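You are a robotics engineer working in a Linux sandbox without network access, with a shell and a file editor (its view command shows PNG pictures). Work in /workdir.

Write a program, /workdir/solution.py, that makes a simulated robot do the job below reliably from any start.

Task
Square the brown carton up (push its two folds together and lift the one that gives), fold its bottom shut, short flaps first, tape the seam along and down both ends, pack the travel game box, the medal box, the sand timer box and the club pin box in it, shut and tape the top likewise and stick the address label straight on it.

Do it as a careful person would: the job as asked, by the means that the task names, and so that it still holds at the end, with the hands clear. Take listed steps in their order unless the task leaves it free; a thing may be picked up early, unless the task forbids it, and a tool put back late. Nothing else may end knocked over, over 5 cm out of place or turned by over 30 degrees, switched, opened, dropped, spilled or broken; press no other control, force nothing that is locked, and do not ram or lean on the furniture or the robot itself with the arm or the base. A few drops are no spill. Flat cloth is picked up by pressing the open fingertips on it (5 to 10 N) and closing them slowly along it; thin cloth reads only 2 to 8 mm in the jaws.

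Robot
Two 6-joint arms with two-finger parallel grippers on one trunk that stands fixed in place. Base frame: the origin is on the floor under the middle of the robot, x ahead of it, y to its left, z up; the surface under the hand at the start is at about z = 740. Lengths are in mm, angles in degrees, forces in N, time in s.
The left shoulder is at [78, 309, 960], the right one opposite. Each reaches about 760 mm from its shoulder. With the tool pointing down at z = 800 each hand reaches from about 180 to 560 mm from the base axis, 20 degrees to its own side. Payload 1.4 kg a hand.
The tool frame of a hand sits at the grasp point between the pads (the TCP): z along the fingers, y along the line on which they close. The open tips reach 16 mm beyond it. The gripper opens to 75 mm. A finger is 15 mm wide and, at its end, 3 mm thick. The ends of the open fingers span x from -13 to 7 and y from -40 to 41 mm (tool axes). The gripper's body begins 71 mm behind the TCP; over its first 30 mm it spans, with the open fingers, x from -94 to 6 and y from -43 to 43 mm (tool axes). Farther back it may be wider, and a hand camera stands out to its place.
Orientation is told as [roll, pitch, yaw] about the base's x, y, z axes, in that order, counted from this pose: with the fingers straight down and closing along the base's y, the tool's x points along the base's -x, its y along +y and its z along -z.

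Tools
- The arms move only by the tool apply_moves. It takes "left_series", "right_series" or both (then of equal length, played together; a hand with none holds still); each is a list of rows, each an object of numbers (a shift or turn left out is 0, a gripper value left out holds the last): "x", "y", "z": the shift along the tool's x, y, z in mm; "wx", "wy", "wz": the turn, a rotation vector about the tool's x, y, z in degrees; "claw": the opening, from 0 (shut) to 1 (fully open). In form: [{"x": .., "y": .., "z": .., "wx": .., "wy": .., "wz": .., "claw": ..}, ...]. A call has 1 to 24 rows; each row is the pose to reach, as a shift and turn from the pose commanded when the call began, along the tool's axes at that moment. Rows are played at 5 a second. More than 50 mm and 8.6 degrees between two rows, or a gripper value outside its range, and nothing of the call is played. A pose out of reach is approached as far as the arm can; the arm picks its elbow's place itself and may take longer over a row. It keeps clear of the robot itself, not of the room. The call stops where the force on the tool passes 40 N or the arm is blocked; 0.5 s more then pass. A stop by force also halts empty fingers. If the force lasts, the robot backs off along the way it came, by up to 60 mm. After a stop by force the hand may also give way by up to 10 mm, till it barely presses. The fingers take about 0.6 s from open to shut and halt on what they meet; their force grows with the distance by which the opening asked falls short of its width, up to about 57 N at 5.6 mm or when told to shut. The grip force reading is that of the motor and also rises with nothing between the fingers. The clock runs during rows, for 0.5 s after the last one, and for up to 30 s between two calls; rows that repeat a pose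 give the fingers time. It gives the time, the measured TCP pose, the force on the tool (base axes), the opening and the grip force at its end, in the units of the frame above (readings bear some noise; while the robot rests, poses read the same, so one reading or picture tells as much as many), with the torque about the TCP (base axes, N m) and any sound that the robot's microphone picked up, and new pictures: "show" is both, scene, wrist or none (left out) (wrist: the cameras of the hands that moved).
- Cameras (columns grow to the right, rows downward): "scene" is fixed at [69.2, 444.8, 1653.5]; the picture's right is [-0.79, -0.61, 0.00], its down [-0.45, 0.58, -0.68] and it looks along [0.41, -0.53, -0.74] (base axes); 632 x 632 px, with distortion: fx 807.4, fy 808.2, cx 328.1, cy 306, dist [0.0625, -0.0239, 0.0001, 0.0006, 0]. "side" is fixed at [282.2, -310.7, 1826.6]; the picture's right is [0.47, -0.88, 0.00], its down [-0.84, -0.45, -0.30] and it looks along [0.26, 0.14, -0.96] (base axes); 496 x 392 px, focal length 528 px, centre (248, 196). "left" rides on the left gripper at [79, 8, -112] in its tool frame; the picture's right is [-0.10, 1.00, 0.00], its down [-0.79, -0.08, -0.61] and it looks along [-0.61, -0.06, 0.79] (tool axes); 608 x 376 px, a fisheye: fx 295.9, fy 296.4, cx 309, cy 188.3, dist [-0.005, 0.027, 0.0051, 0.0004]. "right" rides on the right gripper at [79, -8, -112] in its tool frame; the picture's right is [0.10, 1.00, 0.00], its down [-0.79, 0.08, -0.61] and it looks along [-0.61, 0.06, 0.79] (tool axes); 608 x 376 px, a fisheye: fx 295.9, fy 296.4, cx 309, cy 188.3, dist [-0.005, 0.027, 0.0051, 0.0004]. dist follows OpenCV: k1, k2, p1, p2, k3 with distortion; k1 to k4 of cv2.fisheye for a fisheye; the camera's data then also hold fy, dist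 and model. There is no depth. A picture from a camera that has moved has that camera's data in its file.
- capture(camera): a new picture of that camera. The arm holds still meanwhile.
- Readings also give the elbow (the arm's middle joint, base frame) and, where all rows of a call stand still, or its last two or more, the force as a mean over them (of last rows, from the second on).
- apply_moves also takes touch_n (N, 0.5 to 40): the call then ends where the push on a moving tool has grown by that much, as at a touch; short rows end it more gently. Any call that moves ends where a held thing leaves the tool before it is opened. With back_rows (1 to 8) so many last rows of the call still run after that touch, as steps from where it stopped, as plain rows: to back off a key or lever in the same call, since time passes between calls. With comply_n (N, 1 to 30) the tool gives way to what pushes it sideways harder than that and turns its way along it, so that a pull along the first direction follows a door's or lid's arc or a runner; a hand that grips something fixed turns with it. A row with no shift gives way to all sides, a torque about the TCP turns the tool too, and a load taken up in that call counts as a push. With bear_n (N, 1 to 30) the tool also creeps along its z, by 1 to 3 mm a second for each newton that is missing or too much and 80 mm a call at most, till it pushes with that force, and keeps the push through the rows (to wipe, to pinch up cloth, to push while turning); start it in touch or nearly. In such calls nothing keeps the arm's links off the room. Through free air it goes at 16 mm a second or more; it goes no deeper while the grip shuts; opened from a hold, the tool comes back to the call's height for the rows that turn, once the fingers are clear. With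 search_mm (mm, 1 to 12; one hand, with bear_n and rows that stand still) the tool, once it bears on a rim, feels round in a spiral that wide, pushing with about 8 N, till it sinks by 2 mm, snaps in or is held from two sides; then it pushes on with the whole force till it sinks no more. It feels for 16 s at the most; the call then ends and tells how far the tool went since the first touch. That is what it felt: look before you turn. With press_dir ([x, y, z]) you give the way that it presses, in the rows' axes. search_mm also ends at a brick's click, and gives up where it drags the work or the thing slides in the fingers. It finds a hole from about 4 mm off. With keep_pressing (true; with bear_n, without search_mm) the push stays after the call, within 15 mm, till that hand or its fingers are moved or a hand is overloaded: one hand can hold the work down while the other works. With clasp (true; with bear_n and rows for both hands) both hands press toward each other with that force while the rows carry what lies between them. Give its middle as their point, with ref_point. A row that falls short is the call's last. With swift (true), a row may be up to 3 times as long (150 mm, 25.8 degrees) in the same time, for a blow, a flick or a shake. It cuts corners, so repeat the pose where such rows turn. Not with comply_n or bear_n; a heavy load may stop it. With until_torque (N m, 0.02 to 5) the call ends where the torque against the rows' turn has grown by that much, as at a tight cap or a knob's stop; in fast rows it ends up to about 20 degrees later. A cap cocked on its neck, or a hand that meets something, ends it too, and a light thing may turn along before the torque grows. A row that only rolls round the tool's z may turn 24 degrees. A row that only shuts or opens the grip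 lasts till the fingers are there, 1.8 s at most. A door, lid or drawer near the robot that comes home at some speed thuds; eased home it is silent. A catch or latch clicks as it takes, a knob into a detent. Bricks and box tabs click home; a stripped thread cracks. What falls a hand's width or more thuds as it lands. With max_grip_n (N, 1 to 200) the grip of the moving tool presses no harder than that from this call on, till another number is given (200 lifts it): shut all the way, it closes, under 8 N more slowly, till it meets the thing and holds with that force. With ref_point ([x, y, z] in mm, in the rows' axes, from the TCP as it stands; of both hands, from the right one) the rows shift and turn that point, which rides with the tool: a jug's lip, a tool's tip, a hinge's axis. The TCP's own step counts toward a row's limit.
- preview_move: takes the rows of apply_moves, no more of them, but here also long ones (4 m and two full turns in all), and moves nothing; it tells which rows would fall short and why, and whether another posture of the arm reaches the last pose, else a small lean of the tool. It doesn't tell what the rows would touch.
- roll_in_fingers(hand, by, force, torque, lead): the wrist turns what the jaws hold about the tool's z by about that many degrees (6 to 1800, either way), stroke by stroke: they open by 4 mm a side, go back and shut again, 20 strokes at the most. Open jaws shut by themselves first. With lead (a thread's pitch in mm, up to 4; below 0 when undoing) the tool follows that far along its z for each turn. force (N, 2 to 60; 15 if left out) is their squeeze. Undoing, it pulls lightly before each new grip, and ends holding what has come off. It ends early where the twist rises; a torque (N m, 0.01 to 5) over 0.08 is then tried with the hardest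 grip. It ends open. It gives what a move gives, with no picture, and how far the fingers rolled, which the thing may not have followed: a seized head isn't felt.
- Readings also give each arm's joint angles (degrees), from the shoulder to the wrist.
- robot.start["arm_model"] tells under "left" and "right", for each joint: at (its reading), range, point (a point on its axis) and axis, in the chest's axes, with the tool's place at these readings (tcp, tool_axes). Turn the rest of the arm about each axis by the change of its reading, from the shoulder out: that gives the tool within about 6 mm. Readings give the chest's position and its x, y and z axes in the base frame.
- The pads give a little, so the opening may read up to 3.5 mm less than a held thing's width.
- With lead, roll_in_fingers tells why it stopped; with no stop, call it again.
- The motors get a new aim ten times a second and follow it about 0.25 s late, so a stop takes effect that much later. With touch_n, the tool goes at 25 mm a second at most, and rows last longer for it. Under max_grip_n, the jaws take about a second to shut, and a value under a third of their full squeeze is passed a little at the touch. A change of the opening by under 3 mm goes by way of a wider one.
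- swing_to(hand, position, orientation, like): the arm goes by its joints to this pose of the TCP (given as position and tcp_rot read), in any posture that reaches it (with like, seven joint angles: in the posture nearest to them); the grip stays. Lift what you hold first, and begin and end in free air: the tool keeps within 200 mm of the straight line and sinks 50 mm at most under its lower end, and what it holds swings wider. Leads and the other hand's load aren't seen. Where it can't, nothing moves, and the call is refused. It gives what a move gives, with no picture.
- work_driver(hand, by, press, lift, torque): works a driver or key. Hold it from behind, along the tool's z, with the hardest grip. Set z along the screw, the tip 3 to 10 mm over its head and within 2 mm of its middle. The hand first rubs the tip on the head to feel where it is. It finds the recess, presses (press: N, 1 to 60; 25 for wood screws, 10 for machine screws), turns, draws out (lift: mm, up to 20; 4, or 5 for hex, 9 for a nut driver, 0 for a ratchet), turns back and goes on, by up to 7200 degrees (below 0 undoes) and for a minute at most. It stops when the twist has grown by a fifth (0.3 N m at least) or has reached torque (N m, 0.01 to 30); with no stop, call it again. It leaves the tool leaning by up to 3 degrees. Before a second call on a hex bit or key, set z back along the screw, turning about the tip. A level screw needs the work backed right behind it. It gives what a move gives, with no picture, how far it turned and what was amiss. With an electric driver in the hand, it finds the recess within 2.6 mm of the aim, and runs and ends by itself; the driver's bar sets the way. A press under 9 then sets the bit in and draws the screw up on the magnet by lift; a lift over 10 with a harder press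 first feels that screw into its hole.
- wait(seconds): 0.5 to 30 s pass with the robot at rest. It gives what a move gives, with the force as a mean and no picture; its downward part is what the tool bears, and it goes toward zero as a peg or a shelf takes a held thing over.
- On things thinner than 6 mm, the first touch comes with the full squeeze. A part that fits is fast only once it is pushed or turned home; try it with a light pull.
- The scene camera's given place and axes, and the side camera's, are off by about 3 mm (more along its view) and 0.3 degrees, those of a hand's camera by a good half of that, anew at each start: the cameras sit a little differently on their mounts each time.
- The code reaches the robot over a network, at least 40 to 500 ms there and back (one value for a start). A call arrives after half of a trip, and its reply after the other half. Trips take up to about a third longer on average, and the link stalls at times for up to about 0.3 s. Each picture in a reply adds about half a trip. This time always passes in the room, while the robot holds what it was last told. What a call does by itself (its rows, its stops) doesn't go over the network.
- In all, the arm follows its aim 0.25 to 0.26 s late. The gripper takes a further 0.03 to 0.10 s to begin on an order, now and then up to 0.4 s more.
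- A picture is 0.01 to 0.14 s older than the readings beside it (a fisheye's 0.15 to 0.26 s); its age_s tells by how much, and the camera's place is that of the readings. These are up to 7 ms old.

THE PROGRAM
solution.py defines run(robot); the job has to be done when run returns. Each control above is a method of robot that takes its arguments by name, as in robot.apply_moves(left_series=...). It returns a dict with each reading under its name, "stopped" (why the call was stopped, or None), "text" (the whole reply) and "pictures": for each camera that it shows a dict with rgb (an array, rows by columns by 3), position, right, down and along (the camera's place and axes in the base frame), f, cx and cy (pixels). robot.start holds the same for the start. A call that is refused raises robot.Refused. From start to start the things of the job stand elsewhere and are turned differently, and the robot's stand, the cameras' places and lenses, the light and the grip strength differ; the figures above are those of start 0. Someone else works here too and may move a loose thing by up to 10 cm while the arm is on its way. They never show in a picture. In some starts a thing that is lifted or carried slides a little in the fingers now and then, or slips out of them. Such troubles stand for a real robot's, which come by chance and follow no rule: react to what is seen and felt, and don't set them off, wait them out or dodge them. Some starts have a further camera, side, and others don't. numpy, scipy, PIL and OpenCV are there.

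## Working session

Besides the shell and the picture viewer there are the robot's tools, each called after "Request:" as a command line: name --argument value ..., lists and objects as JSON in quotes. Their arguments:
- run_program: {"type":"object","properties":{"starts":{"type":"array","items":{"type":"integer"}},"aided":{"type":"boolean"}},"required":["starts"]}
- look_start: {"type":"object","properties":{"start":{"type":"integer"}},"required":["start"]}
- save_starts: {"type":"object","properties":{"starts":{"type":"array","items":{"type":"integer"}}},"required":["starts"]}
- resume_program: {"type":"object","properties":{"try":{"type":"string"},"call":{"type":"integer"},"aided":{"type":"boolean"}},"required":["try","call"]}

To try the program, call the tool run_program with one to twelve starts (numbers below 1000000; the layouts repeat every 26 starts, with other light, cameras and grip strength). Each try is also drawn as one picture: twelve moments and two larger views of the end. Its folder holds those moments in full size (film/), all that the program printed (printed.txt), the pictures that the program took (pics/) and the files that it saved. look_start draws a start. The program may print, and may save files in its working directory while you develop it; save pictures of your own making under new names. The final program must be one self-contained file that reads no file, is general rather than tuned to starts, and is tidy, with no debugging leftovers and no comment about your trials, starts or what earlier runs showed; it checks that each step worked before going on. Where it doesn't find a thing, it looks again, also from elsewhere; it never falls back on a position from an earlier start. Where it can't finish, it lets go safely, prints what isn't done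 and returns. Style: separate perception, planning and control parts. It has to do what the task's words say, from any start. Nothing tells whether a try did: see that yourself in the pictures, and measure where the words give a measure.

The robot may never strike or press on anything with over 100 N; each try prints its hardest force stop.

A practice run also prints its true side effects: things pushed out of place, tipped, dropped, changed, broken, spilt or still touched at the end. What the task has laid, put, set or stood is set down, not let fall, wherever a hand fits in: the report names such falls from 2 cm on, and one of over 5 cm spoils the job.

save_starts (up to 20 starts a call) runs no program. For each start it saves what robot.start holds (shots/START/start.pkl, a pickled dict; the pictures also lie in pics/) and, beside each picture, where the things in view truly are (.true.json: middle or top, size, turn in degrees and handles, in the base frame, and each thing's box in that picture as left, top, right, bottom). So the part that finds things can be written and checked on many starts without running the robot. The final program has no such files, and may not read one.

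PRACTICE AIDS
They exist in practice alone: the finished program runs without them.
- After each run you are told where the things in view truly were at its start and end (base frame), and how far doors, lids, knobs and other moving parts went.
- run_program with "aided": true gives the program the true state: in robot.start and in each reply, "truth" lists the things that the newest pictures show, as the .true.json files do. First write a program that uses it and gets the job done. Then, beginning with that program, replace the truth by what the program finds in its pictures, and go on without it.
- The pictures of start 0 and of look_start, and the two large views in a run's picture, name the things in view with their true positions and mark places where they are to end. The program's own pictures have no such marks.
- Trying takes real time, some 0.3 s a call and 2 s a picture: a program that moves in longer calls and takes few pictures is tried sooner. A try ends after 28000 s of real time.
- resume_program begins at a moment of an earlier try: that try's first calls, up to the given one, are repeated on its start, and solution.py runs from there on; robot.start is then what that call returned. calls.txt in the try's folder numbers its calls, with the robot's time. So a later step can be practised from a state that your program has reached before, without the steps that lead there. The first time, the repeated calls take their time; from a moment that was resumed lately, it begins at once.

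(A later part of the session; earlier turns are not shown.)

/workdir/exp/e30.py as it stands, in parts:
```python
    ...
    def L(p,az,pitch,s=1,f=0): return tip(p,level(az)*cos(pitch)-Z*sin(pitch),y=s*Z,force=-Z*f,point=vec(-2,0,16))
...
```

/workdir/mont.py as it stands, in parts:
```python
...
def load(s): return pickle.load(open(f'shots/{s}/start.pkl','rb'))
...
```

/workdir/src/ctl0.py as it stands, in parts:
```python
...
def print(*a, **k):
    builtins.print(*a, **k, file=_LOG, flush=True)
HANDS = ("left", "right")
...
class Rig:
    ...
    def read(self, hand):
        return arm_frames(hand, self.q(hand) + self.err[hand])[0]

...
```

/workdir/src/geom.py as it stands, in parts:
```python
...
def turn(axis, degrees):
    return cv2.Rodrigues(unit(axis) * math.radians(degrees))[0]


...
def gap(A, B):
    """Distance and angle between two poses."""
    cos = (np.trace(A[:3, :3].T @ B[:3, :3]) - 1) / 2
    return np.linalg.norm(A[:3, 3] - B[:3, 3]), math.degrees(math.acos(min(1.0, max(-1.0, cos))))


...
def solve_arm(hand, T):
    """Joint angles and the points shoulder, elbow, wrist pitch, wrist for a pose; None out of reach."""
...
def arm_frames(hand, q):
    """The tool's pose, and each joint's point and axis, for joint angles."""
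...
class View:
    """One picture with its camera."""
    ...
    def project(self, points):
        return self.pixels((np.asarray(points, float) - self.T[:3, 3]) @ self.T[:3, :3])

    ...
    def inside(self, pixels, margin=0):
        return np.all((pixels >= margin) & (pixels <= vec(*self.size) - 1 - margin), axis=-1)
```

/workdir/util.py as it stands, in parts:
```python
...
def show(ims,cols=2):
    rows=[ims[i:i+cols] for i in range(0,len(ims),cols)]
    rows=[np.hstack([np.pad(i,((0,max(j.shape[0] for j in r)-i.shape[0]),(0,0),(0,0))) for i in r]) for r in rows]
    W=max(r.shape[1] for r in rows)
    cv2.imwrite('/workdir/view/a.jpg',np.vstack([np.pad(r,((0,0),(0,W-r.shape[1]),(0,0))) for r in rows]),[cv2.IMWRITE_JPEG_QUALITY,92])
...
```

View /workdir/view/a.jpg

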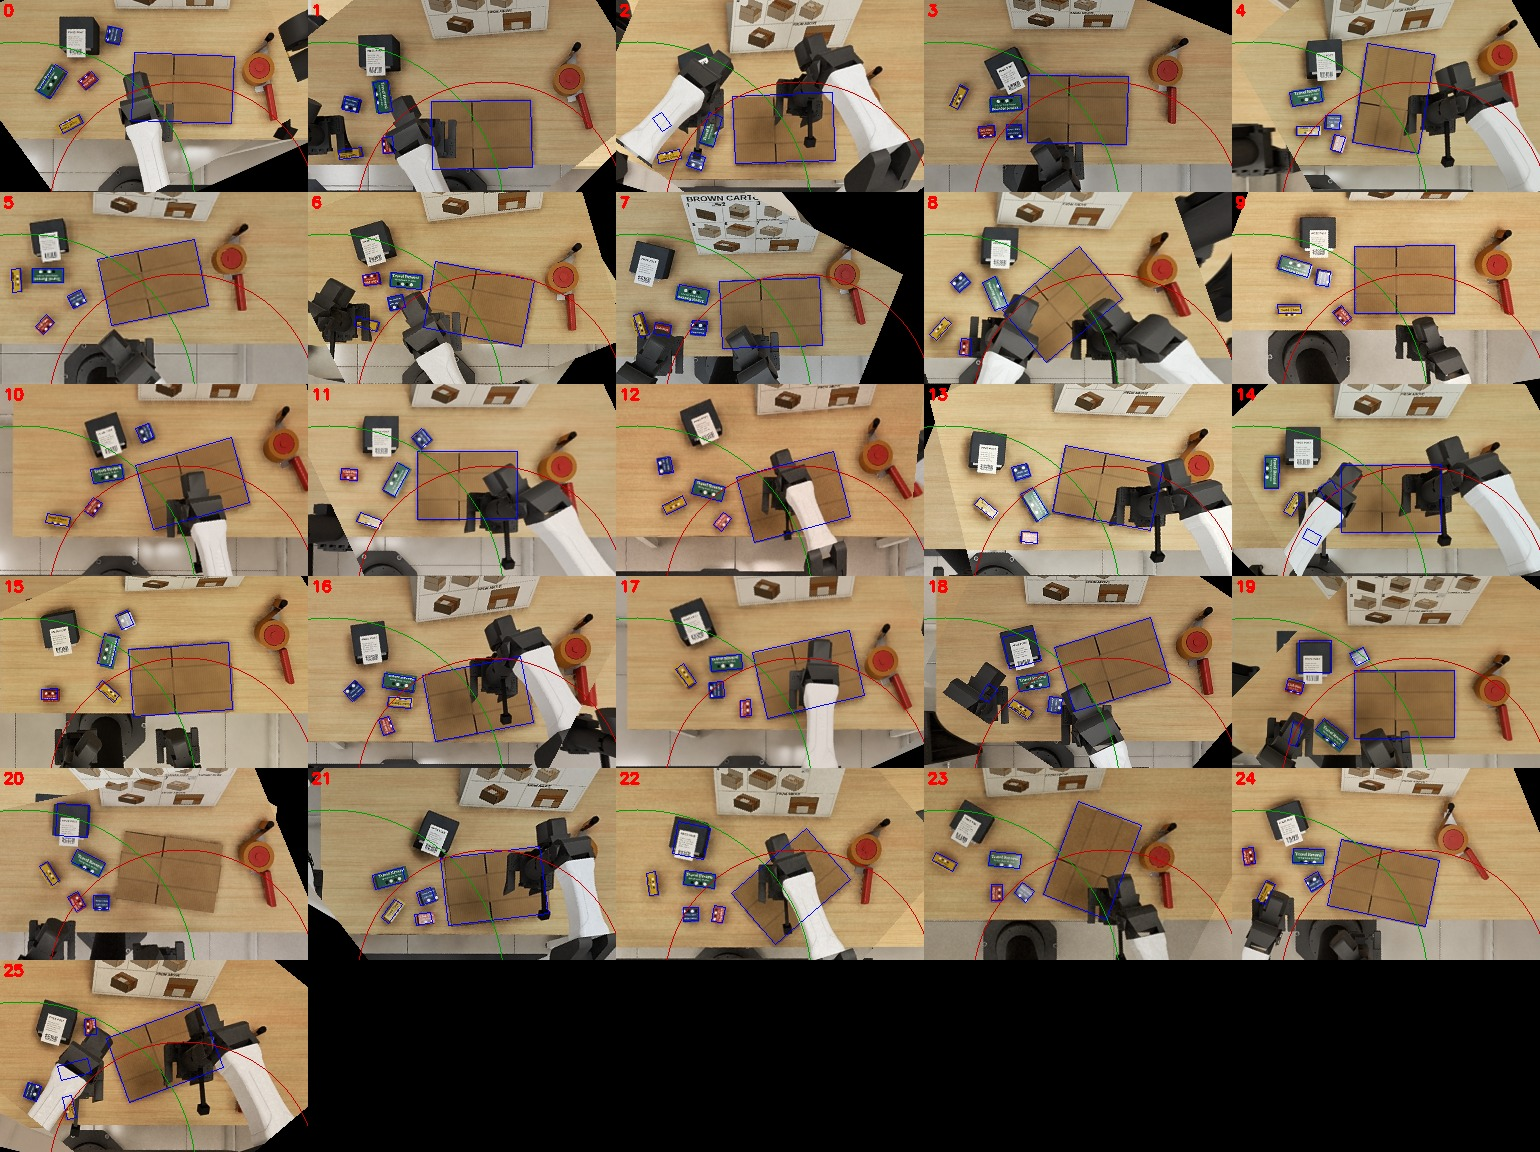

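```bash
cd /workdir && cat > t15.py <<'E'
from util import *
for s in range(26):
    T={}
    for c in ('scene','side','left','right'):
        try: T.update({t['name']:t for t in json.load(open(f'shots/{s}/pics/000_{c}.true.json'))['things']})
        except Exception as e: pass
    f=lambda n: (f"{int(T[n]['centre'][0])},{int(T[n]['centre'][1])},{int(T[n]['yaw'])}" if n in T else '-').ljust(14)
    gun=[n for n in T if 'gun' in n]; fd=[n for n in T if 'feeder' in n]
    print(str(s).ljust(2),f('brown carton'),f(gun[0] if gun else ''),f('address label'),f('travel game box'),f('medal box'),f('sand timer box'),f('club pin box'))
S=pickle.load(open('shots/3/start.pkl','rb')); print(S.keys()); print({k:v for k,v in S['pictures']['scene'].items() if k!='rgb'})
print([('side' in pickle.load(open(f'shots/{s}/start.pkl','rb'))['pictures']) for s in range(26)])
for s in range(0,26,3):
    S=pickle.load(open(f'shots/{s}/start.pkl','rb')); print(s,S['left_position'],S['right_position'],S['pictures']['scene']['position'],S['pictures']['scene']['along'],S['pictures']['side']['position'])
E
python3 t15.py
```

```text
0  536,-223,-92   -              676,70,-90     557,184,-33    729,-43,168    401,115,119    562,51,130    
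1  360,-188,-89   -              611,100,-88    500,101,-171   473,218,-105   291,223,99     322,82,-174   
2  382,-167,-88   -              557,58,-67     379,27,-18     262,83,-108    281,183,102    408,209,37    
3  455,-114,-91   -              574,48,-64     476,76,94      374,46,-87     500,250,-27    374,148,-85   
4  421,-206,-9    -              589,47,-87     501,105,-81    407,8,-93      375,100,-91    328,-12,-16   
5  509,-113,-78   -              647,187,-82    551,203,91     464,95,-61     533,319,4      369,214,-44   
6  459,-178,-101  -              625,115,-74    531,16,-95     450,52,-78     372,162,75     537,144,99    
7  408,-119,-88   -              570,241,-104   480,95,79      358,73,84      367,286,18     350,208,-100  
8  396,-76,-50    -              610,114,-92    483,118,23     525,246,132    353,319,139    285,226,174   
9  535,-185,-90   -              676,70,-90     584,148,73     542,43,-10     426,167,-89    405,-28,-140  
10 470,-261,-74   -              624,-24,-71    527,-18,-80    678,-156,-158  355,165,-100   404,36,-37    
11 485,-135,-90   -              626,120,-90    506,54,152     658,-40,-140   354,153,-110   526,227,-94   
12 421,-206,-75   -              667,47,-67     465,37,-105    557,198,-170   412,163,-64    350,-14,-39   
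13 490,-229,-101  -              568,154,-95    415,-30,-149   535,20,107     400,150,-129   293,-10,-94   
14 435,-135,-90   -              576,120,-90    530,232,179    467,23,122     414,152,-31    294,83,-119   
15 472,-214,-86   -              635,153,-80    585,-20,167    698,-82,-157   432,-21,49     422,196,91    
16 391,-177,-79   -              560,149,-82    465,44,-99     434,210,133    391,41,86      306,90,20     
17 479,-260,-77   504,-619,23    640,64,-69     538,-31,-86    439,6,-177     490,120,35     371,-101,2    
18 509,-246,-73   -              556,9,-77      467,-25,-80    383,-106,-8    366,21,56      426,141,-32   
19 385,-185,-90   -              526,70,-90     277,9,-129     562,-93,-63    274,145,165    452,147,-104  
20 -              -              630,114,-93    509,54,-117    363,6,-92      468,196,33     365,96,31     
21 413,-236,-83   -              565,-61,-112   451,80,-75     383,-56,-71    330,70,-37     302,-48,-82   
22 372,-212,-49   -              556,108,-102   446,70,-97     318,102,91     431,244,8      319,0,170     
23 448,-217,-21   500,-486,6     625,213,-121   519,80,-95     400,9,-128     513,303,62     398,109,-1    
24 451,-108,-102  -              637,157,-70    534,97,-93     440,73,121     399,254,-26    534,317,9     
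25 489,-159,-70   -              577,176,-106   454,104,-75    372,259,-18    314,122,-166   611,44,-176   
dict_keys(['stopped', 'text', 'time', 'left_position', 'left_tcp_rot', 'left_wrist_force', 'left_torque', 'left_width', 'left_gripper_force', 'left_joint angles', 'left_elbow', 'right_position', 'right_tcp_rot', 'right_wrist_force', 'right_torque', 'right_width', 'right_gripper_force', 'right_joint angles', 'right_elbow', 'chest position', 'chest axes', 'pictures', 'arm_model'])
{'position': array([ 293.6, -689.2, 1457.8]), 'right': array([ 1. , -0.3,  0. ]), 'down': array([-0.2, -0.7, -0.7]), 'along': array([ 0.2,  0.6, -0.8]), 'f': 539.0, 'cx': 328.1, 'cy': 306.0, 'fy': 539.5, 'dist': array([ 0.1, -0. ,  0. ,  0. ,  0. ]), 'model': 'radial', 'age_s': 0.073}
[True, True, True, True, True, True, True, True, True, True, True, True, True, True, True, True, True, True, True, True, True, True, True, True, True, True]
0 [276.6, 442.2, 991.7] [332.9, -211.5, 988.4] [  69.2  444.8 1653.5] [ 0.4 -0.5 -0.7] [ 282.2 -310.7 1826.6]
3 [261.6, 463.1, 1011.0] [308.8, -126.7, 955.5] [ 293.6 -689.2 1457.8] [ 0.2  0.6 -0.8] [ 607.5 -118.1 1817.4]
6 [318.8, 105.1, 955.6] [300.5, -146.1, 1000.8] [ 107.5 -741.3 1454.5] [ 0.4  0.6 -0.7] [ 331.9 -250.  1794.9]
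9 [277.6, 440.4, 1012.9] [347.2, -188.2, 955.5] [ 236.9  513.1 1690.9] [ 0.2 -0.6 -0.8] [ 767.9  294.9 2187.1]
12 [283.2, 431.8, 976.4] [342.2, -196.4, 955.6] [  73.9  455.2 1748.6] [ 0.3 -0.5 -0.8] [  80.6  -14.  2250.6]
15 [323.3, 82.4, 956.1] [327.3, -221.4, 955.3] [ -20.7 -741.8 1890.7] [ 0.4  0.4 -0.8] [ 920.3  -12.6 2101.9]
18 [326.0, 79.4, 955.6] [279.6, -183.6, 1007.5] [ 374.3 -862.  1403.1] [ 0.1  0.7 -0.7] [ 345.3 -103.5 1749.1]
21 [297.2, 396.5, 952.5] [327.8, -260.3, 1014.3] [-104.6 -773.1 1409.2] [ 0.6  0.5 -0.6] [  11.4  305.1 2156.8]
24 [354.1, 178.9, 955.5] [264.5, -72.8, 975.9] [ 344.7 -655.4 1589.2] [ 0.2  0.5 -0.8] [ 749.8  -14.9 2166.4]
```

```bash
cd /workdir
ls runs | tail -45 | tr '\n' ' '; ls runs/039_start19 | head -20 | tr '\n' ' '; tail -3 runs/039_start19/calls.txt; cat > t16.py <<'E'
from util import *
rows={h:[] for h in HANDS}
seen=set()
for f in sorted(glob.glob('runs/*/states.pkl')):
    S=pickle.load(open(f,'rb')); ks=sorted(S)
    for a,b in zip(ks,ks[1:]):
        for h in HANDS:
            c0,c1=S[a][0][h],S[b][0][h]
            if np.any(S[b][1][h][1]) or S[b][2].get('stopped'): continue
            if h=='right' and 15<S[b][2]['right_width']<25: continue
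            s0,s1=solve_arm(h,c0),solve_arm(h,c1)
            if s0 is None or s1 is None or gap(c0,c1)[0]<25: continue
            q=np.delete(S[b][2][h+'_joint angles'],2)
            key=(h,tuple(q))
            if key in seen: continue
            seen.add(key)
            rows[h].append((s1[0]-s0[0],q-s1[0],q))
import matplotlib
E
sed -i '$d' t16.py; cat >> t16.py <<'E'
np.set_printoptions(precision=2)
for h in HANDS:
    d,e,q=(np.array(x) for x in zip(*rows[h])); print(h,len(d))
    for j in range(6):
        A=np.column_stack([np.ones(len(d)),np.tanh(d[:,j]/1.0)])
        w=np.ones(len(d))
        for _ in range(10):
            c=np.linalg.lstsq(A*w[:,None],e[:,j]*w,rcond=None)[0]; r=e[:,j]-A@c; w=1/np.sqrt(1+(r/0.2)**2)
        print(j,c,'mad before',np.median(np.abs(e[:,j])).round(2),'after',np.median(np.abs(r)).round(2),np.percentile(np.abs(r),80).round(2))
E
python3 t16.py
```

```text
003_start2 004_start19 005_start19 006_start19 007_start19 008_start14 008_start19 009_start19 010_start19 011_start19 012_start19 013_start19 014_start19 015_start19 016_start19 017_start19 018_start19 019_start19 020_start19 021_start19 022_start19 023_start19 024_start19 025_start19 026_start19 027_start19 028_start19 029_start19 030_start19 031_start19 032_start19 033_start19 034_start19 035_start19 036_start19 037_start19 038_start19 039_start19 040_start19 041_start19 042_start19 calls.txt film film.png log.txt pics printed.txt solution.py states.pkl v219_scene.pkl v228_scene.pkl v239_scene.pkl v242_left.pkl v245_right.pkl 243 558.8 s apply_moves
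244 562.3 s apply_moves
245 562.6 s capture
left 82
0 [ 0.07 -0.1 ] mad before 0.13 after 0.07 0.17
1 [ 0.06 -0.4 ] mad before 0.43 after 0.14 0.31
2 [ 0.07 -0.29] mad before 0.31 after 0.16 0.47
3 [-0.13 -0.33] mad before 0.34 after 0.19 0.46
4 [ 0.11 -0.2 ] mad before 0.27 after 0.18 0.34
5 [ 0.14 -0.21] mad before 0.3 after 0.14 0.26
right 86
0 [-0.04 -0.13] mad before 0.14 after 0.09 0.24
1 [ 0.14 -0.36] mad before 0.36 after 0.14 0.29
2 [-0.17 -0.25] mad before 0.22 after 0.16 0.38
3 [ 0.2  -0.26] mad before 0.21 after 0.15 0.34
4 [ 0.05 -0.21] mad before 0.23 after 0.16 0.38
5 [-0.06 -0.17] mad before 0.18 after 0.12 0.27
```

```bash
cd /workdir && python3 - <<'E'
from util import *
ims=[cv2.imread(f) for f in ['shots/3/pics/000_right.png','shots/9/pics/000_left.png',sorted(glob.glob('runs/033_start19/pics/*right.png'))[-1],sorted(glob.glob('runs/033_start19/pics/*left.png'))[-1]]]
show(ims,2)
E
```

```text
(no output)
```

View /workdir/view/a.jpg

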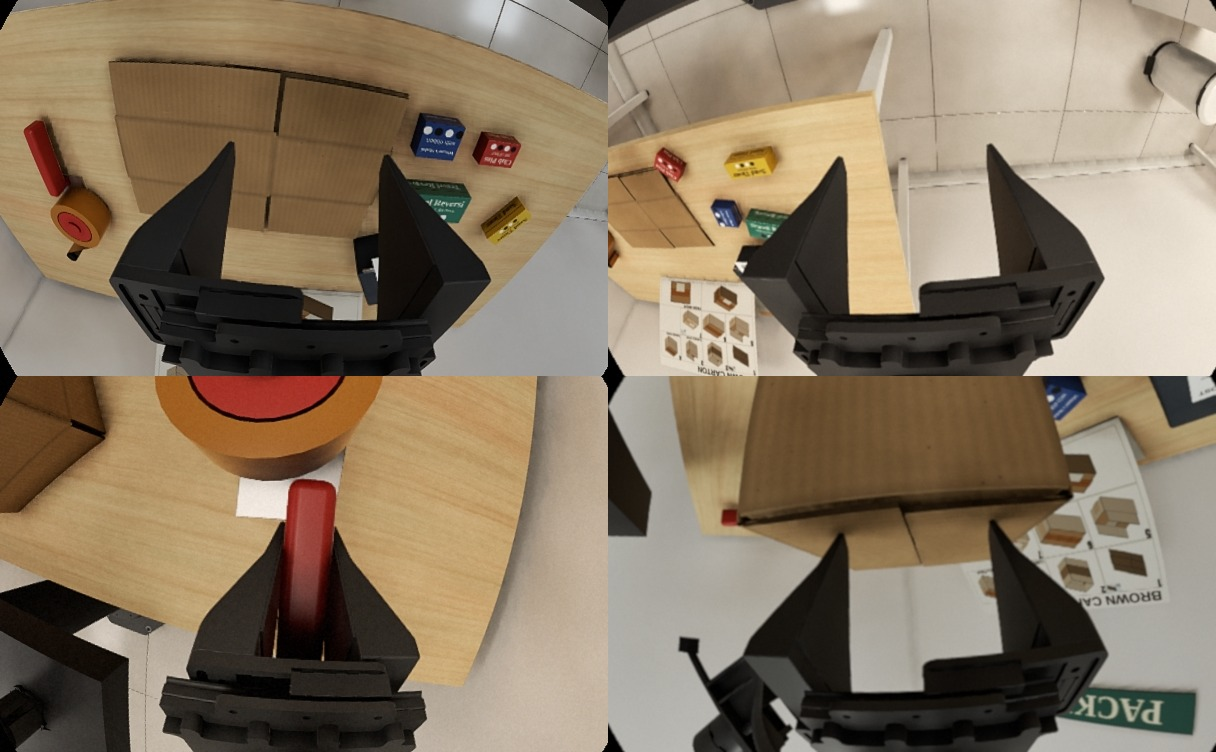

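```bash
mkdir -p /workdir/p && cd /workdir && cat > p/a_geometry.py <<'E'
"""Set up a flat carton, tape its bottom, pack four boxes, tape its top and label it.

Lengths are in mm, angles in degrees, forces in N. Poses are 4 x 4 matrices in the base frame.
The file has five parts: models, perception, planning, control and the job itself.
"""
import itertools
import math
from collections import namedtuple

import cv2
import numpy as np
from scipy.spatial.distance import cdist
from scipy.spatial.transform import Rotation


class Trouble(Exception):
    """A step could not be planned or did not work."""


# =============================================================================
# MODELS: geometry
# =============================================================================
X, Y, Z = np.eye(3)
FINGERS_DOWN = np.diag([-1.0, 1.0, -1.0])


def vec(*values):
    return np.array(values, float)


def sin(degrees):
    return np.sin(np.radians(degrees))


def cos(degrees):
    return np.cos(np.radians(degrees))


def norm(v):
    return np.linalg.norm(v, axis=-1)


def unit(v):
    return np.asarray(v, float) / (norm(v)[..., None] + 1e-12)


def wrap(degrees, period=360.0):
    return (degrees + period / 2) % period - period / 2


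def heading(v):
    return math.degrees(math.atan2(v[1], v[0]))


def level(degrees):
    """The level direction with this heading."""
    return np.stack([cos(degrees), sin(degrees), 0 * cos(degrees)], -1)


def mix(u, v, degrees):
    """The direction u, turned by this angle toward v."""
    return cos(degrees)[..., None] * u + sin(degrees)[..., None] * v


def rotation(vector):
    return cv2.Rodrigues(np.radians(np.asarray(vector, float)))[0]


def rotation_vector(R):
    return Rotation.from_matrix(R[..., :3, :3]).as_rotvec(degrees=True)


def angle_between(A, B):
    """The angle between two orientations (or stacks of them)."""
    trace = (A[..., :3, :3] * B[..., :3, :3]).sum((-1, -2))
    return np.degrees(np.arccos(np.clip((trace - 1) / 2, -1, 1)))


def axes(z, x=None, y=None):
    """The orientation with this z axis and with its x (or y) axis near the given one."""
    z = unit(z)
    x = np.cross(y, z) if x is None else np.asarray(x, float)
    x = unit(x - (x * z).sum(-1, keepdims=True) * z)
    return np.stack(np.broadcast_arrays(x, np.cross(z, x), z), -1)


def pose(p=(0, 0, 0), R=np.eye(3)):
    T = np.zeros(np.broadcast_shapes(np.shape(p)[:-1], R.shape[:-2]) + (4, 4))
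    T[..., :3, :3], T[..., :3, 3], T[..., 3, 3] = R, p, 1
    return T


def on_table(x, y, z, yaw):
    return pose([x, y, z], rotation(yaw * Z))


def inv(T):
    return pose(-T[:3, :3].T @ T[:3, 3], T[:3, :3].T)


def apply(T, points):
    """Points carried by a pose; a stack of poses gives a stack of point sets."""
    points = np.asarray(points, float)
    moved = np.atleast_2d(points) @ np.swapaxes(T[..., :3, :3], -1, -2) + T[..., None, :3, 3]
    return moved[..., 0, :] if points.ndim == 1 else moved


def shifted(T, shift):
    return pose(T[..., :3, 3] + shift, T[..., :3, :3])


def blend(A, B, share):
    R = A[:3, :3] @ rotation(share * rotation_vector(A[:3, :3].T @ B[:3, :3]))
    return pose((1 - share) * A[:3, 3] + share * B[:3, 3], R)


def distance(A, B):
    return norm(A[..., :3, 3] - B[..., :3, 3])


def grid(*ranges):
    """All combinations of the given values, one array for each range."""
    return [a.ravel().astype(float) for a in np.meshgrid(*ranges, indexing="ij")]


Box = namedtuple("Box", "T half round", defaults=[False])       # a round box is a cylinder about its z


def rod(a, b, radius, step):
    """Balls (x, y, z, radius) along a line."""
    count = math.ceil(norm(np.subtract(b, a)) / step) + 1
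    return np.column_stack([np.linspace(a, b, count), np.full(count, radius)])


def placed(T, balls):
    centres = apply(T, balls[:, :3])
    return np.concatenate([centres, np.broadcast_to(balls[:, 3:], centres.shape[:-1] + (1,))], -1)


def room_to_boxes(balls, boxes, far=80.0):
    """For each set of balls, its least distance to the boxes, up to far."""
    room = np.full(balls.shape[:-2], far)
    centres, radii = balls[..., :3].astype(np.float32), balls[..., 3].astype(np.float32)
    flat = centres.reshape(-1, 3)
    low, high = flat.min(0) - far - radii.max(), flat.max(0) + far + radii.max()
    for T, half, _ in boxes:
        extent = np.abs(T[:3, :3]) @ half
        if np.any(T[:3, 3] - extent > high) or np.any(T[:3, 3] + extent < low):
            continue
        R = T[:3, :3].astype(np.float32)
        a, b, c = np.abs(R.T @ flat.T - np.float32(T[:3, 3] @ R)[:, None]) - np.float32(half)[:, None]
        outside = np.sqrt(np.maximum(a, 0) ** 2 + np.maximum(b, 0) ** 2 + np.maximum(c, 0) ** 2)
        signed = outside + np.minimum(np.maximum(np.maximum(a, b), c), 0)
        room = np.minimum(room, (signed.reshape(radii.shape) - radii).min(-1))
    return room


def room_to_balls(balls, others, far=80.0):
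    """For each set of balls, its least distance to some other balls, up to far."""
    flat = balls.reshape(-1, 4)
    reach = far + flat[:, 3].max() + others[:, 3:]
    near = others[np.all((others[:, :3] > flat[:, :3].min(0) - reach) & (others[:, :3] < flat[:, :3].max(0) + reach), 1)]
    if not len(near):
        return np.full(balls.shape[:-2], far)
    gaps = (cdist(flat[:, :3], near[:, :3]) - near[:, 3]).min(1) - flat[:, 3]
    return np.minimum(far, gaps.reshape(balls.shape[:-1]).min(-1))


# =============================================================================
# MODELS: the robot
# =============================================================================
HANDS = ("left", "right")
OTHER = {"left": "right", "right": "left"}
SIDE = {"left": 1.0, "right": -1.0}
ARM_BASE = {hand: vec(60, 300 * side, 960) for hand, side in SIDE.items()}
SHOULDER_OUT, UPPER_ARM, WRIST_LINK, CROOK = 20.0, 264.0, 74.0, 60.0
FOREARM, FOREARM_BEND = math.hypot(245, CROOK), math.degrees(math.atan2(CROOK, 245))
WRIST_IN_TOOL = vec(-44, 0, -166.3)
JOINT_LOW, JOINT_HIGH = vec(-148, -88, 18, -88, 2, -118), vec(173, 118, 175, 88, 178, 118)
FULL_OPENING = 75.0
TIP = vec(-1.5, 0, 17)                                          # the end of the shut fingers
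TABLE = 740.0
TRUNK = Box(pose([0, 0, 858]), vec(130, 400, 38))
TABLE_TOP = Box(pose([0, 0, TABLE - 200]), vec(2000, 2000, 200))


def joint_angles(hand, T):
    """The joint angles for tool poses; NaN out of reach."""
    R, z = T[..., :3, :3], T[..., :3, 2]
    wrist = T[..., :3, 3] + R @ WRIST_IN_TOOL - ARM_BASE[hand]
    azimuth = np.degrees(np.arctan2(wrist[..., 1], wrist[..., 0]))
    out = level(azimuth)
    aside = np.degrees(np.arcsin(np.clip((z * level(azimuth + 90)).sum(-1), -1, 1)))
    pitch = np.degrees(np.arctan2(z[..., 2], (z * out).sum(-1)))
    ahead = norm(wrist[..., :2]) - SHOULDER_OUT - WRIST_LINK * cos(pitch)
    above = wrist[..., 2] - WRIST_LINK * sin(pitch)
    cosine = (ahead ** 2 + above ** 2 - UPPER_ARM ** 2 - FOREARM ** 2) / (2 * UPPER_ARM * FOREARM)
    bend = np.degrees(np.arccos(np.where(np.abs(cosine) <= 1, cosine, np.nan)))
    upper = np.degrees(np.arctan2(above, ahead) + np.arctan2(FOREARM * sin(bend), UPPER_ARM + FOREARM * cosine))
    unrolled = mix(out, Z, pitch - 90)
    roll = np.degrees(np.arctan2((R[..., 0] * np.cross(z, unrolled)).sum(-1), (R[..., 0] * unrolled).sum(-1)))
    side = SIDE[hand]
    return np.stack([-side * azimuth, 90 - upper, bend + FOREARM_BEND, wrap(upper - bend - FOREARM_BEND - pitch),
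                     90 + side * aside, -side * roll], -1)


def joint_margin(q):
    """Degrees left to the nearest joint limit; negative out of reach."""
    return np.nan_to_num(np.minimum(q - JOINT_LOW, JOINT_HIGH - q).min(-1), nan=-90.0)


class Posture:
    """An arm at some joint angles (or at a stack of them)."""

    def __init__(self, hand, q):
        self.side = SIDE[hand]
        out, self.normal = level(-self.side * q[..., 0]), level(90 - self.side * q[..., 0])
        upper = 90 - q[..., 1]
        fore = upper - q[..., 2]
        pitch = fore - q[..., 3]
        self.base = ARM_BASE[hand] + 0 * out
        self.shoulder = self.base + SHOULDER_OUT * out
        self.elbow = self.shoulder + UPPER_ARM * mix(out, Z, upper)
        self.crook = self.elbow + CROOK * mix(out, Z, fore + 90)
        self.hinge = self.elbow + FOREARM * mix(out, Z, fore + FOREARM_BEND)
        self.link, self.over = mix(out, Z, pitch), mix(out, Z, pitch + 90)
        self.wrist = self.hinge + WRIST_LINK * self.link
        z = mix(self.link, self.normal, self.side * (q[..., 4] - 90))
        R = axes(z, x=mix(-self.over, np.cross(self.over, z), -self.side * q[..., 5]))
        self.tool = pose(self.wrist - R @ WRIST_IN_TOOL, R)

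    def joint_lines(self):
        """A point on each joint's axis, and that axis."""
        points = [self.base, self.shoulder, self.elbow, self.hinge, self.wrist, self.wrist]
        lines = [-self.side * Z + 0 * self.base, self.normal, self.normal, self.normal, self.side * self.over,
                 -self.side * self.tool[..., :3, 2]]
        return np.stack(points, -2), np.stack(lines, -2)

    def levers(self, point):
        """How far a point of the tool moves for each radian of each joint."""
        points, lines = self.joint_lines()
        return np.cross(lines, apply(self.tool, point)[..., None, :] - points)

    def balls(self):
        rods = [(self.shoulder, self.elbow, 42, 6), (self.crook, self.hinge, 38, 8),
                (self.wrist + 40 * self.over, self.wrist + 75 * self.over, 34, 2),
                (self.hinge, self.hinge + 50 * self.over + 40 * self.link, 36, 3)]
        return np.stack([np.concatenate([a + (b - a) * share, np.full_like(a[..., :1], radius)], -1)
                         for a, b, radius, count in rods for share in np.linspace(0, 1, count)], -2)


# A finger that closes toward -y, in slices: z, least x, greatest x, thickness.
FINGER_SLICES = [(17, -7, 4, 3), (8, -14, 4.5, 5.5), (0, -20, 5, 8), (-12, -31, 5.5, 11.5), (-25, -42, 6, 15),
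                 (-35, -56, 7, 18), (-45, -70, 7.5, 21), (-54, -94, 8, 24)]
FINGER = np.vstack([rod((x0, y, z), (x1, y, z), 0, 21) for z, x0, x1, thick in FINGER_SLICES for y in (0, thick)])
RAIL = rod((-86, 0, -68), (0, 0, -68), 8, 22)
PALM = np.vstack([rod((x, -33, -76), (x, 33, -76), 12, 22) for x in (-83, -56, -30, -3)]
                 + [rod((-44, 0, -112), (-44, 0, -185), 30, 25), rod((-10, 0, -120), (65, 0, -120), 7, 15)])
MIRROR = vec(1, -1, 1, 1)


def finger_points(opening):
    finger = FINGER + [0, opening / 2, 0, 0]
    return finger, finger * MIRROR


def palm_balls(hand, opening):
    rail = RAIL + [0, max(35.0, opening / 2 + 16), 0, 0]
    return np.vstack([rail, rail * MIRROR, PALM, [[85, 8 * SIDE[hand], -117, 17]]])


def hand_balls(hand, opening):
    """The hand's shape in its tool frame."""
    return np.vstack([*finger_points(opening), palm_balls(hand, opening)])


def whole_arm(hand, q, shape):
    """The balls of an arm with this shape at its end."""
    posture = Posture(hand, q)
    return np.concatenate([placed(posture.tool, shape), posture.balls()], -2)


E
cat > p/b_things.py <<'E'
# =============================================================================
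# MODELS: the things of the job
# =============================================================================
RIGID = ("x", "y", "z", "rx", "ry", "rz")


class Thing:
    """A pose, and the angles of whatever bends."""

    def __init__(self, T, angles=None):
        self.T, self.angles = T, angles or {}

    def changed(self, **fields):
        twin = object.__new__(type(self))
        twin.__dict__.update(self.__dict__, **fields)
        return twin

    def bent(self, angles):
        return self.changed(angles={**self.angles, **angles})

    def nudged(self, steps):
        """The thing after small steps along or about its own axes (RIGID) and of its angles."""
        motion = [steps.get(key, 0.0) for key in RIGID]
        thing = self.bent({key: self.angles[key] + step for key, step in steps.items() if key not in RIGID})
        thing.T = self.T @ pose(motion[:3], rotation(motion[3:]))
        return thing

    @property
    def centre(self):
        return self.T[:3, 3]

    @property
    def yaw(self):
        return heading(self.T[:3, 0])

    def parts(self):
        """Its boxes in its own frame."""
        raise NotImplementedError

    def boxes(self):
        return [box._replace(T=self.T @ box.T) for box in self.parts()]

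    def obstacles(self):
        return self.boxes()


# The carton's inner length and width, its board, and the length of its flaps.
LENGTH, WIDTH, BOARD, FLAP = 220.0, 150.0, 3.5, 74.5
WALLS = ("near", "right", "far", "left")
SHORT, LONG = ("left", "right"), ("far", "near")
HALF_WALL = {"near": 50.5, "far": 50.5, "left": 47.0, "right": 47.0}
UPPER, LOWER = 1, -1
HALF_LENGTH = LENGTH / 2 + BOARD


class Carton(Thing):
    """Its frame is level when it rests, in the middle of the tube, with x along the long walls to the right.

    Standing, the tube's axis is z and the flaps (wall, UPPER) are on top. Lying, the "near" wall is on the
    table and the UPPER flaps point along y. "skew" is the angle between a long and a short wall.
    """

    def __init__(self, x, y, yaw):
        super().__init__(on_table(x, y, 0, yaw), {"skew": 2.0, **{(w, e): 0.0 for w in WALLS for e in (UPPER, LOWER)}})
        self.lying = True
        self.T = self.resting().T

    def panels(self):
        """Walls and flaps by name, as boxes in the carton's frame; a panel's z points inward."""
        across = WIDTH / 2 * level(self.angles["skew"])
        corners = [LENGTH / 2 * a * X + b * across for a, b in ((-1, -1), (1, -1), (1, 1), (-1, 1))]
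        tube = pose(R=np.column_stack([X, Z, Y]) if self.lying else np.eye(3))
        panels = {}
        for wall, a, b in zip(WALLS, corners, corners[1:] + corners[:1]):
            along, half, height = tube[:3, :3] @ unit(b - a), norm(b - a) / 2, HALF_WALL[wall]
            inward = tube[:3, :3] @ vec(a[1] - b[1], b[0] - a[0], 0) / (2 * half)
            middle, up = tube[:3, :3] @ (a + b) / 2, tube[:3, 2]
            panels[wall] = Box(pose(middle - inward * BOARD / 2, np.column_stack([along, up, inward])),
                               vec(half, height, BOARD / 2))
            for end in (UPPER, LOWER):
                c, s = cos(self.angles[wall, end]), sin(self.angles[wall, end])
                out, face = c * end * up + s * inward, c * inward - s * end * up
                panels[wall, end] = Box(pose(middle + end * height * up + out * FLAP / 2 - face * BOARD / 2,
                                             np.column_stack([along, out, face])), vec(half - 2.5, FLAP / 2, BOARD / 2))
        return panels

    def parts(self):
        return list(self.panels().values())

    def resting(self):
        """The carton level on the table, with its middle where it is."""
        depth = max(np.abs(box.T[2, :3]) @ box.half - box.T[2, 3] for box in self.parts())
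        return self.changed(T=on_table(*self.centre[:2], TABLE + depth, self.yaw))

    def at(self, x, y, yaw):
        return self.changed(T=on_table(x, y, self.centre[2], yaw))

    def skewed(self, skew):
        """The lying carton at another skew, with its lowest wall where it is."""
        slide = WIDTH / 2 * (cos(skew) - cos(self.angles["skew"]))
        return self.nudged({"x": slide}).bent({"skew": skew}).resting()

    def rolled(self):
        """The carton after a quarter turn about its length, with its near side going up."""
        if self.lying:
            flaps = {(wall, -end): self.angles[wall, end] for wall in WALLS for end in (UPPER, LOWER)}
            return self.changed(lying=False).bent(flaps).resting()
        opposite = {"near": "far", "far": "near", "left": "left", "right": "right"}
        flaps = {(opposite[wall], end): self.angles[wall, end] for wall in WALLS for end in (UPPER, LOWER)}
        return self.changed(lying=True).bent({**flaps, "skew": 180 - self.angles["skew"]}).resting()

    def folded(self, walls, angle, end=UPPER):
        return self.bent({(wall, end): angle for wall in walls})

    def flap_point(self, wall, angle, radius):
        """A point on the outside of an upper flap at this angle, the way out along the flap, and the way into it."""
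        T = self.T @ self.folded([wall], angle).panels()[wall, UPPER].T
        return apply(T, [0, radius - FLAP / 2, -BOARD / 2]), T[:3, 1], T[:3, 2]

    @property
    def lid(self):
        """The height of the standing carton when it is shut."""
        return self.centre[2] + HALF_WALL["near"] + BOARD


class Item(Thing):
    """One of the boxes to pack; x runs along its longer level side."""

    SIZES = {"travel game box": (115, 52, 34), "medal box": (56, 50, 26), "sand timer box": (85, 34, 34),
             "club pin box": (60, 40, 24)}

    def __init__(self, name, T, size=None):
        super().__init__(T)
        self.name, self.size = name, vec(*(size or self.SIZES[name]))

    def parts(self):
        return [Box(pose(), self.size / 2)]


class Gun(Thing):
    """The tape gun. It lies on its side with x toward the roller and the tape's way out on its -y side."""

    ROLLER, ROLLER_RADIUS = vec(141, -50, 0), 12.5
    HEIGHT, WEIGHT, MASS_CENTRE = 29.0, 4.2, vec(20, 0, 0)
    ROLL, HANDLE = vec(37, 7, 0), vec(-86, -17, 0)
    BALLS = np.vstack([rod((-140, -17, 0), (-20, -17, 0), 20, 20), rod((60, -30, 0), (115, -35, 0), 28, 20),
                       [[*(vec(37, 7, 0) + 30 * level(a)), 29] for a in range(0, 360, 45)],
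                       rod((141, -50, -18), (141, -50, 18), 12.5, 18)])

    def parts(self):
        return [Box(pose(self.HANDLE), vec(64, 11, 16)), Box(pose(self.ROLL), vec(55, 55, 24), True),
                Box(pose(self.ROLL + 24 * Z), vec(37, 37, 1), True), Box(pose(self.ROLLER), vec(12.5, 12.5, 26), True)]

    def obstacles(self):
        return self.boxes() + [Box(self.T @ pose([95, -30, 0]), vec(50, 28, 29))]


class Label(Thing):
    """The address label; x runs along its length, away from its free end."""

    HALF, HEIGHT, OVERHANG = vec(48, 32, 0.2), 75.0, 24.0

    def parts(self):
        return [Box(pose(), self.HALF)]

    def feeder(self):
        """The feeder that the label lies on."""
        return Box(self.T @ pose([35, 0, -self.HEIGHT / 2 - 0.5]), vec(59, 60, self.HEIGHT / 2))


E
cat > /tmp/t.py <<'E'
import sys; sys.path.insert(0,'/workdir')
import util as U, numpy as np
ns={}; exec(open('/workdir/p/a_geometry.py').read()+open('/workdir/p/b_things.py').read(),ns); globals().update(ns)
rng=np.random.default_rng(0)
for h in HANDS:
    q=rng.uniform(JOINT_LOW*.4+vec(0,0,30,0,30,0),JOINT_HIGH*.6,(5,6)); P=Posture(h,q)
    for i in range(5):
        T,p,a=U.arm_frames(h,q[i]); print(np.abs(T-P.tool[i]).max().round(6),np.abs(a-P.joint_lines()[1][i]).max().round(6),np.abs(U.levers(h,q[i],TIP)-P.levers(TIP)[i]).max().round(6),np.abs(joint_angles(h,T)-q[i]).max().round(6),end=' | ')
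    print()
c=Carton(400,-200,-90); print(c.centre,[ (k,apply(c.T,b.T[:3,3])) for k,b in c.panels().items() if isinstance(k,str)])
c=c.skewed(90).bent({'skew':80,('near',LOWER):30,('left',UPPER):20})
for i in range(4):
    d=c.rolled(); A=pose(R=rotation(-90*X))
    a=np.array(sorted(np.round(apply(A,b.T[:3,3]),1).tolist() for b in c.parts())); b=np.array(sorted(np.round(b.T[:3,3],1).tolist() for b in d.parts()))
    print(d.lying,d.centre,np.abs(a-b).max()); c=d
print(len(hand_balls('left',0)))
E
python3 /tmp/t.py
```

```text
0.0 0.0 0.0 0.0 | 0.0 0.0 0.0 0.0 | 0.0 0.0 0.0 0.0 | 0.0 0.0 0.0 0.0 | 0.0 0.0 0.0 0.0 | 
0.0 0.0 0.0 0.0 | 0.0 0.0 0.0 0.0 | 0.0 0.0 0.0 0.0 | 0.0 0.0 0.0 0.0 | 0.0 0.0 0.0 0.0 | 
[ 400.  -200.   746.1] [('near', array([ 400. , -125. ,  741.8])), ('right', array([ 400. , -310.1,  744.4])), ('far', array([ 400. , -275. ,  750.5])), ('left', array([400. , -89.9, 747.9]))]
False [ 400. -125.  865.] 0.0
True [ 400.  -125.   817.4] 0.0
False [ 400. -125.  865.] 0.0
True [ 400.  -125.   817.4] 0.0
153
```

```bash
cd /workdir && cat > /tmp/t.py <<'E'
import sys; sys.path.insert(0,'/workdir')
from util import *
np.set_printoptions(precision=2)
res={}
ims=[]
for s in range(26):
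    S=pickle.load(open(f'shots/{s}/start.pkl','rb'))
    T={}
    for c in ('scene','side','left','right'):
        T.update({t['name']:t for t in json.load(open(f'shots/{s}/pics/000_{c}.true.json'))['things']})
    for cam in ('scene','side'):
        v=View(S['pictures'][cam]); L=np.log(cv2.GaussianBlur(v.rgb,(0,0),1).astype(float)+5)
        F=np.stack([L[...,0]-L[...,1],L[...,2]-L[...,1],L.mean(-1)],-1)
        def at(P):
            uv=v.project(P); uv=uv[v.inside(uv,1)].round().astype(int); return F[uv[:,1],uv[:,0]]
        g=np.array([[x,y,740] for x in range(360,700,10) for y in range(-650,330,10)])
        f=at(g); f=f[(f[:,0]>0.03)&(f[:,1]<-0.12)&(f[:,0]<0.5)]; f=f[f[:,2]>np.percentile(f[:,2],55)]; tab=np.median(f,0)
        res.setdefault('table',[]).append(tab)
        seen={t['name'] for t in json.load(open(f'shots/{s}/pics/000_{cam}.true.json'))['things']}
        for n,t in T.items():
            if n not in seen or not ('box' in n or n=='brown carton' or n=='address label'): continue
            sz=vec(*t['size']); c=vec(*t['centre'])
            if n=='brown carton': c=c+75*level(t['yaw'])+Z*6; sz=vec(370,250,0)
            P=apply(pose(c,turn(Z,t['yaw'])),np.array([[a,b,.5] for a in np.linspace(-.42,.42,9) for b in np.linspace(-.38,.38,7)])*sz)
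            f=at(P)
            if len(f)>40:
                if 'box' in n: f=f[np.argsort(-np.abs(f[:,:2]).sum(1))[:25]]
                res.setdefault(n,[]).append(np.median(f,0)-tab)
for n,r in res.items(): print(n.ljust(18),len(r),*[np.percentile(r,p,axis=0) for p in (3,15,50,85,97)])
# scatter of colours
im=np.full((700,900,3),128,np.uint8)
for s in range(0,26,2):
    S=pickle.load(open(f'shots/{s}/start.pkl','rb'))
    for cam in ('scene','right'):
        rgb=cv2.GaussianBlur(S['pictures'][cam]['rgb'],(0,0),1)[::3,::3].reshape(-1,3); rgb=rgb[rgb.max(1)>40]; L=np.log(rgb+5.)
        u=np.clip((300+250*(L[:,0]-L[:,1])).astype(int),0,899); w=np.clip((250-200*(L[:,2]-L[:,1])).astype(int),0,699); im[w,u]=rgb[:,::-1]
for k in np.arange(-1,2.5,.5): cv2.line(im,(int(300+250*k),0),(int(300+250*k),699),(90,90,90)); cv2.putText(im,str(k),(int(300+250*k),12),0,.4,(0,0,0))
for k in np.arange(-2,1.5,.5): cv2.line(im,(0,int(250-200*k)),(899,int(250-200*k)),(90,90,90)); cv2.putText(im,str(k),(0,int(250-200*k)),0,.4,(0,0,0))
cv2.imwrite('view/a.jpg',im)
E
python3 /tmp/t.py
```

```text
table              52 [ 0.11 -0.4   4.92] [ 0.13 -0.37  4.98] [ 0.16 -0.33  5.04] [ 0.19 -0.29  5.16] [ 0.22 -0.26  5.22]
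brown carton       50 [ 0.09 -0.15 -0.55] [ 0.1  -0.13 -0.47] [ 0.12 -0.12 -0.41] [ 0.12 -0.11 -0.37] [ 0.13 -0.05 -0.35]
travel game box    52 [-0.9   0.07 -1.05] [-0.82  0.1  -0.86] [-0.67  0.12 -0.75] [-0.47  0.16 -0.58] [-0.18  0.24 -0.28]
medal box          52 [-0.52  0.35 -0.96] [-0.45  0.59 -0.84] [-0.35  0.72 -0.7 ] [-0.27  0.81 -0.46] [-0.15  0.87  0.05]
sand timer box     52 [-0.06 -1.07 -1.09] [ 0.03 -0.98 -0.61] [ 0.06 -0.78 -0.44] [ 0.09 -0.49 -0.28] [ 0.11  0.1  -0.03]
club pin box       52 [-0.11  0.07 -1.5 ] [ 0.14  0.11 -0.9 ] [ 0.62  0.15 -0.71] [ 0.81  0.23 -0.35] [0.88 0.29 0.22]
address label      52 [-0.18  0.22 -1.41] [-0.16  0.25  0.2 ] [-0.14  0.29  0.24] [-0.12  0.31  0.28] [-0.07  0.33  0.32]
```

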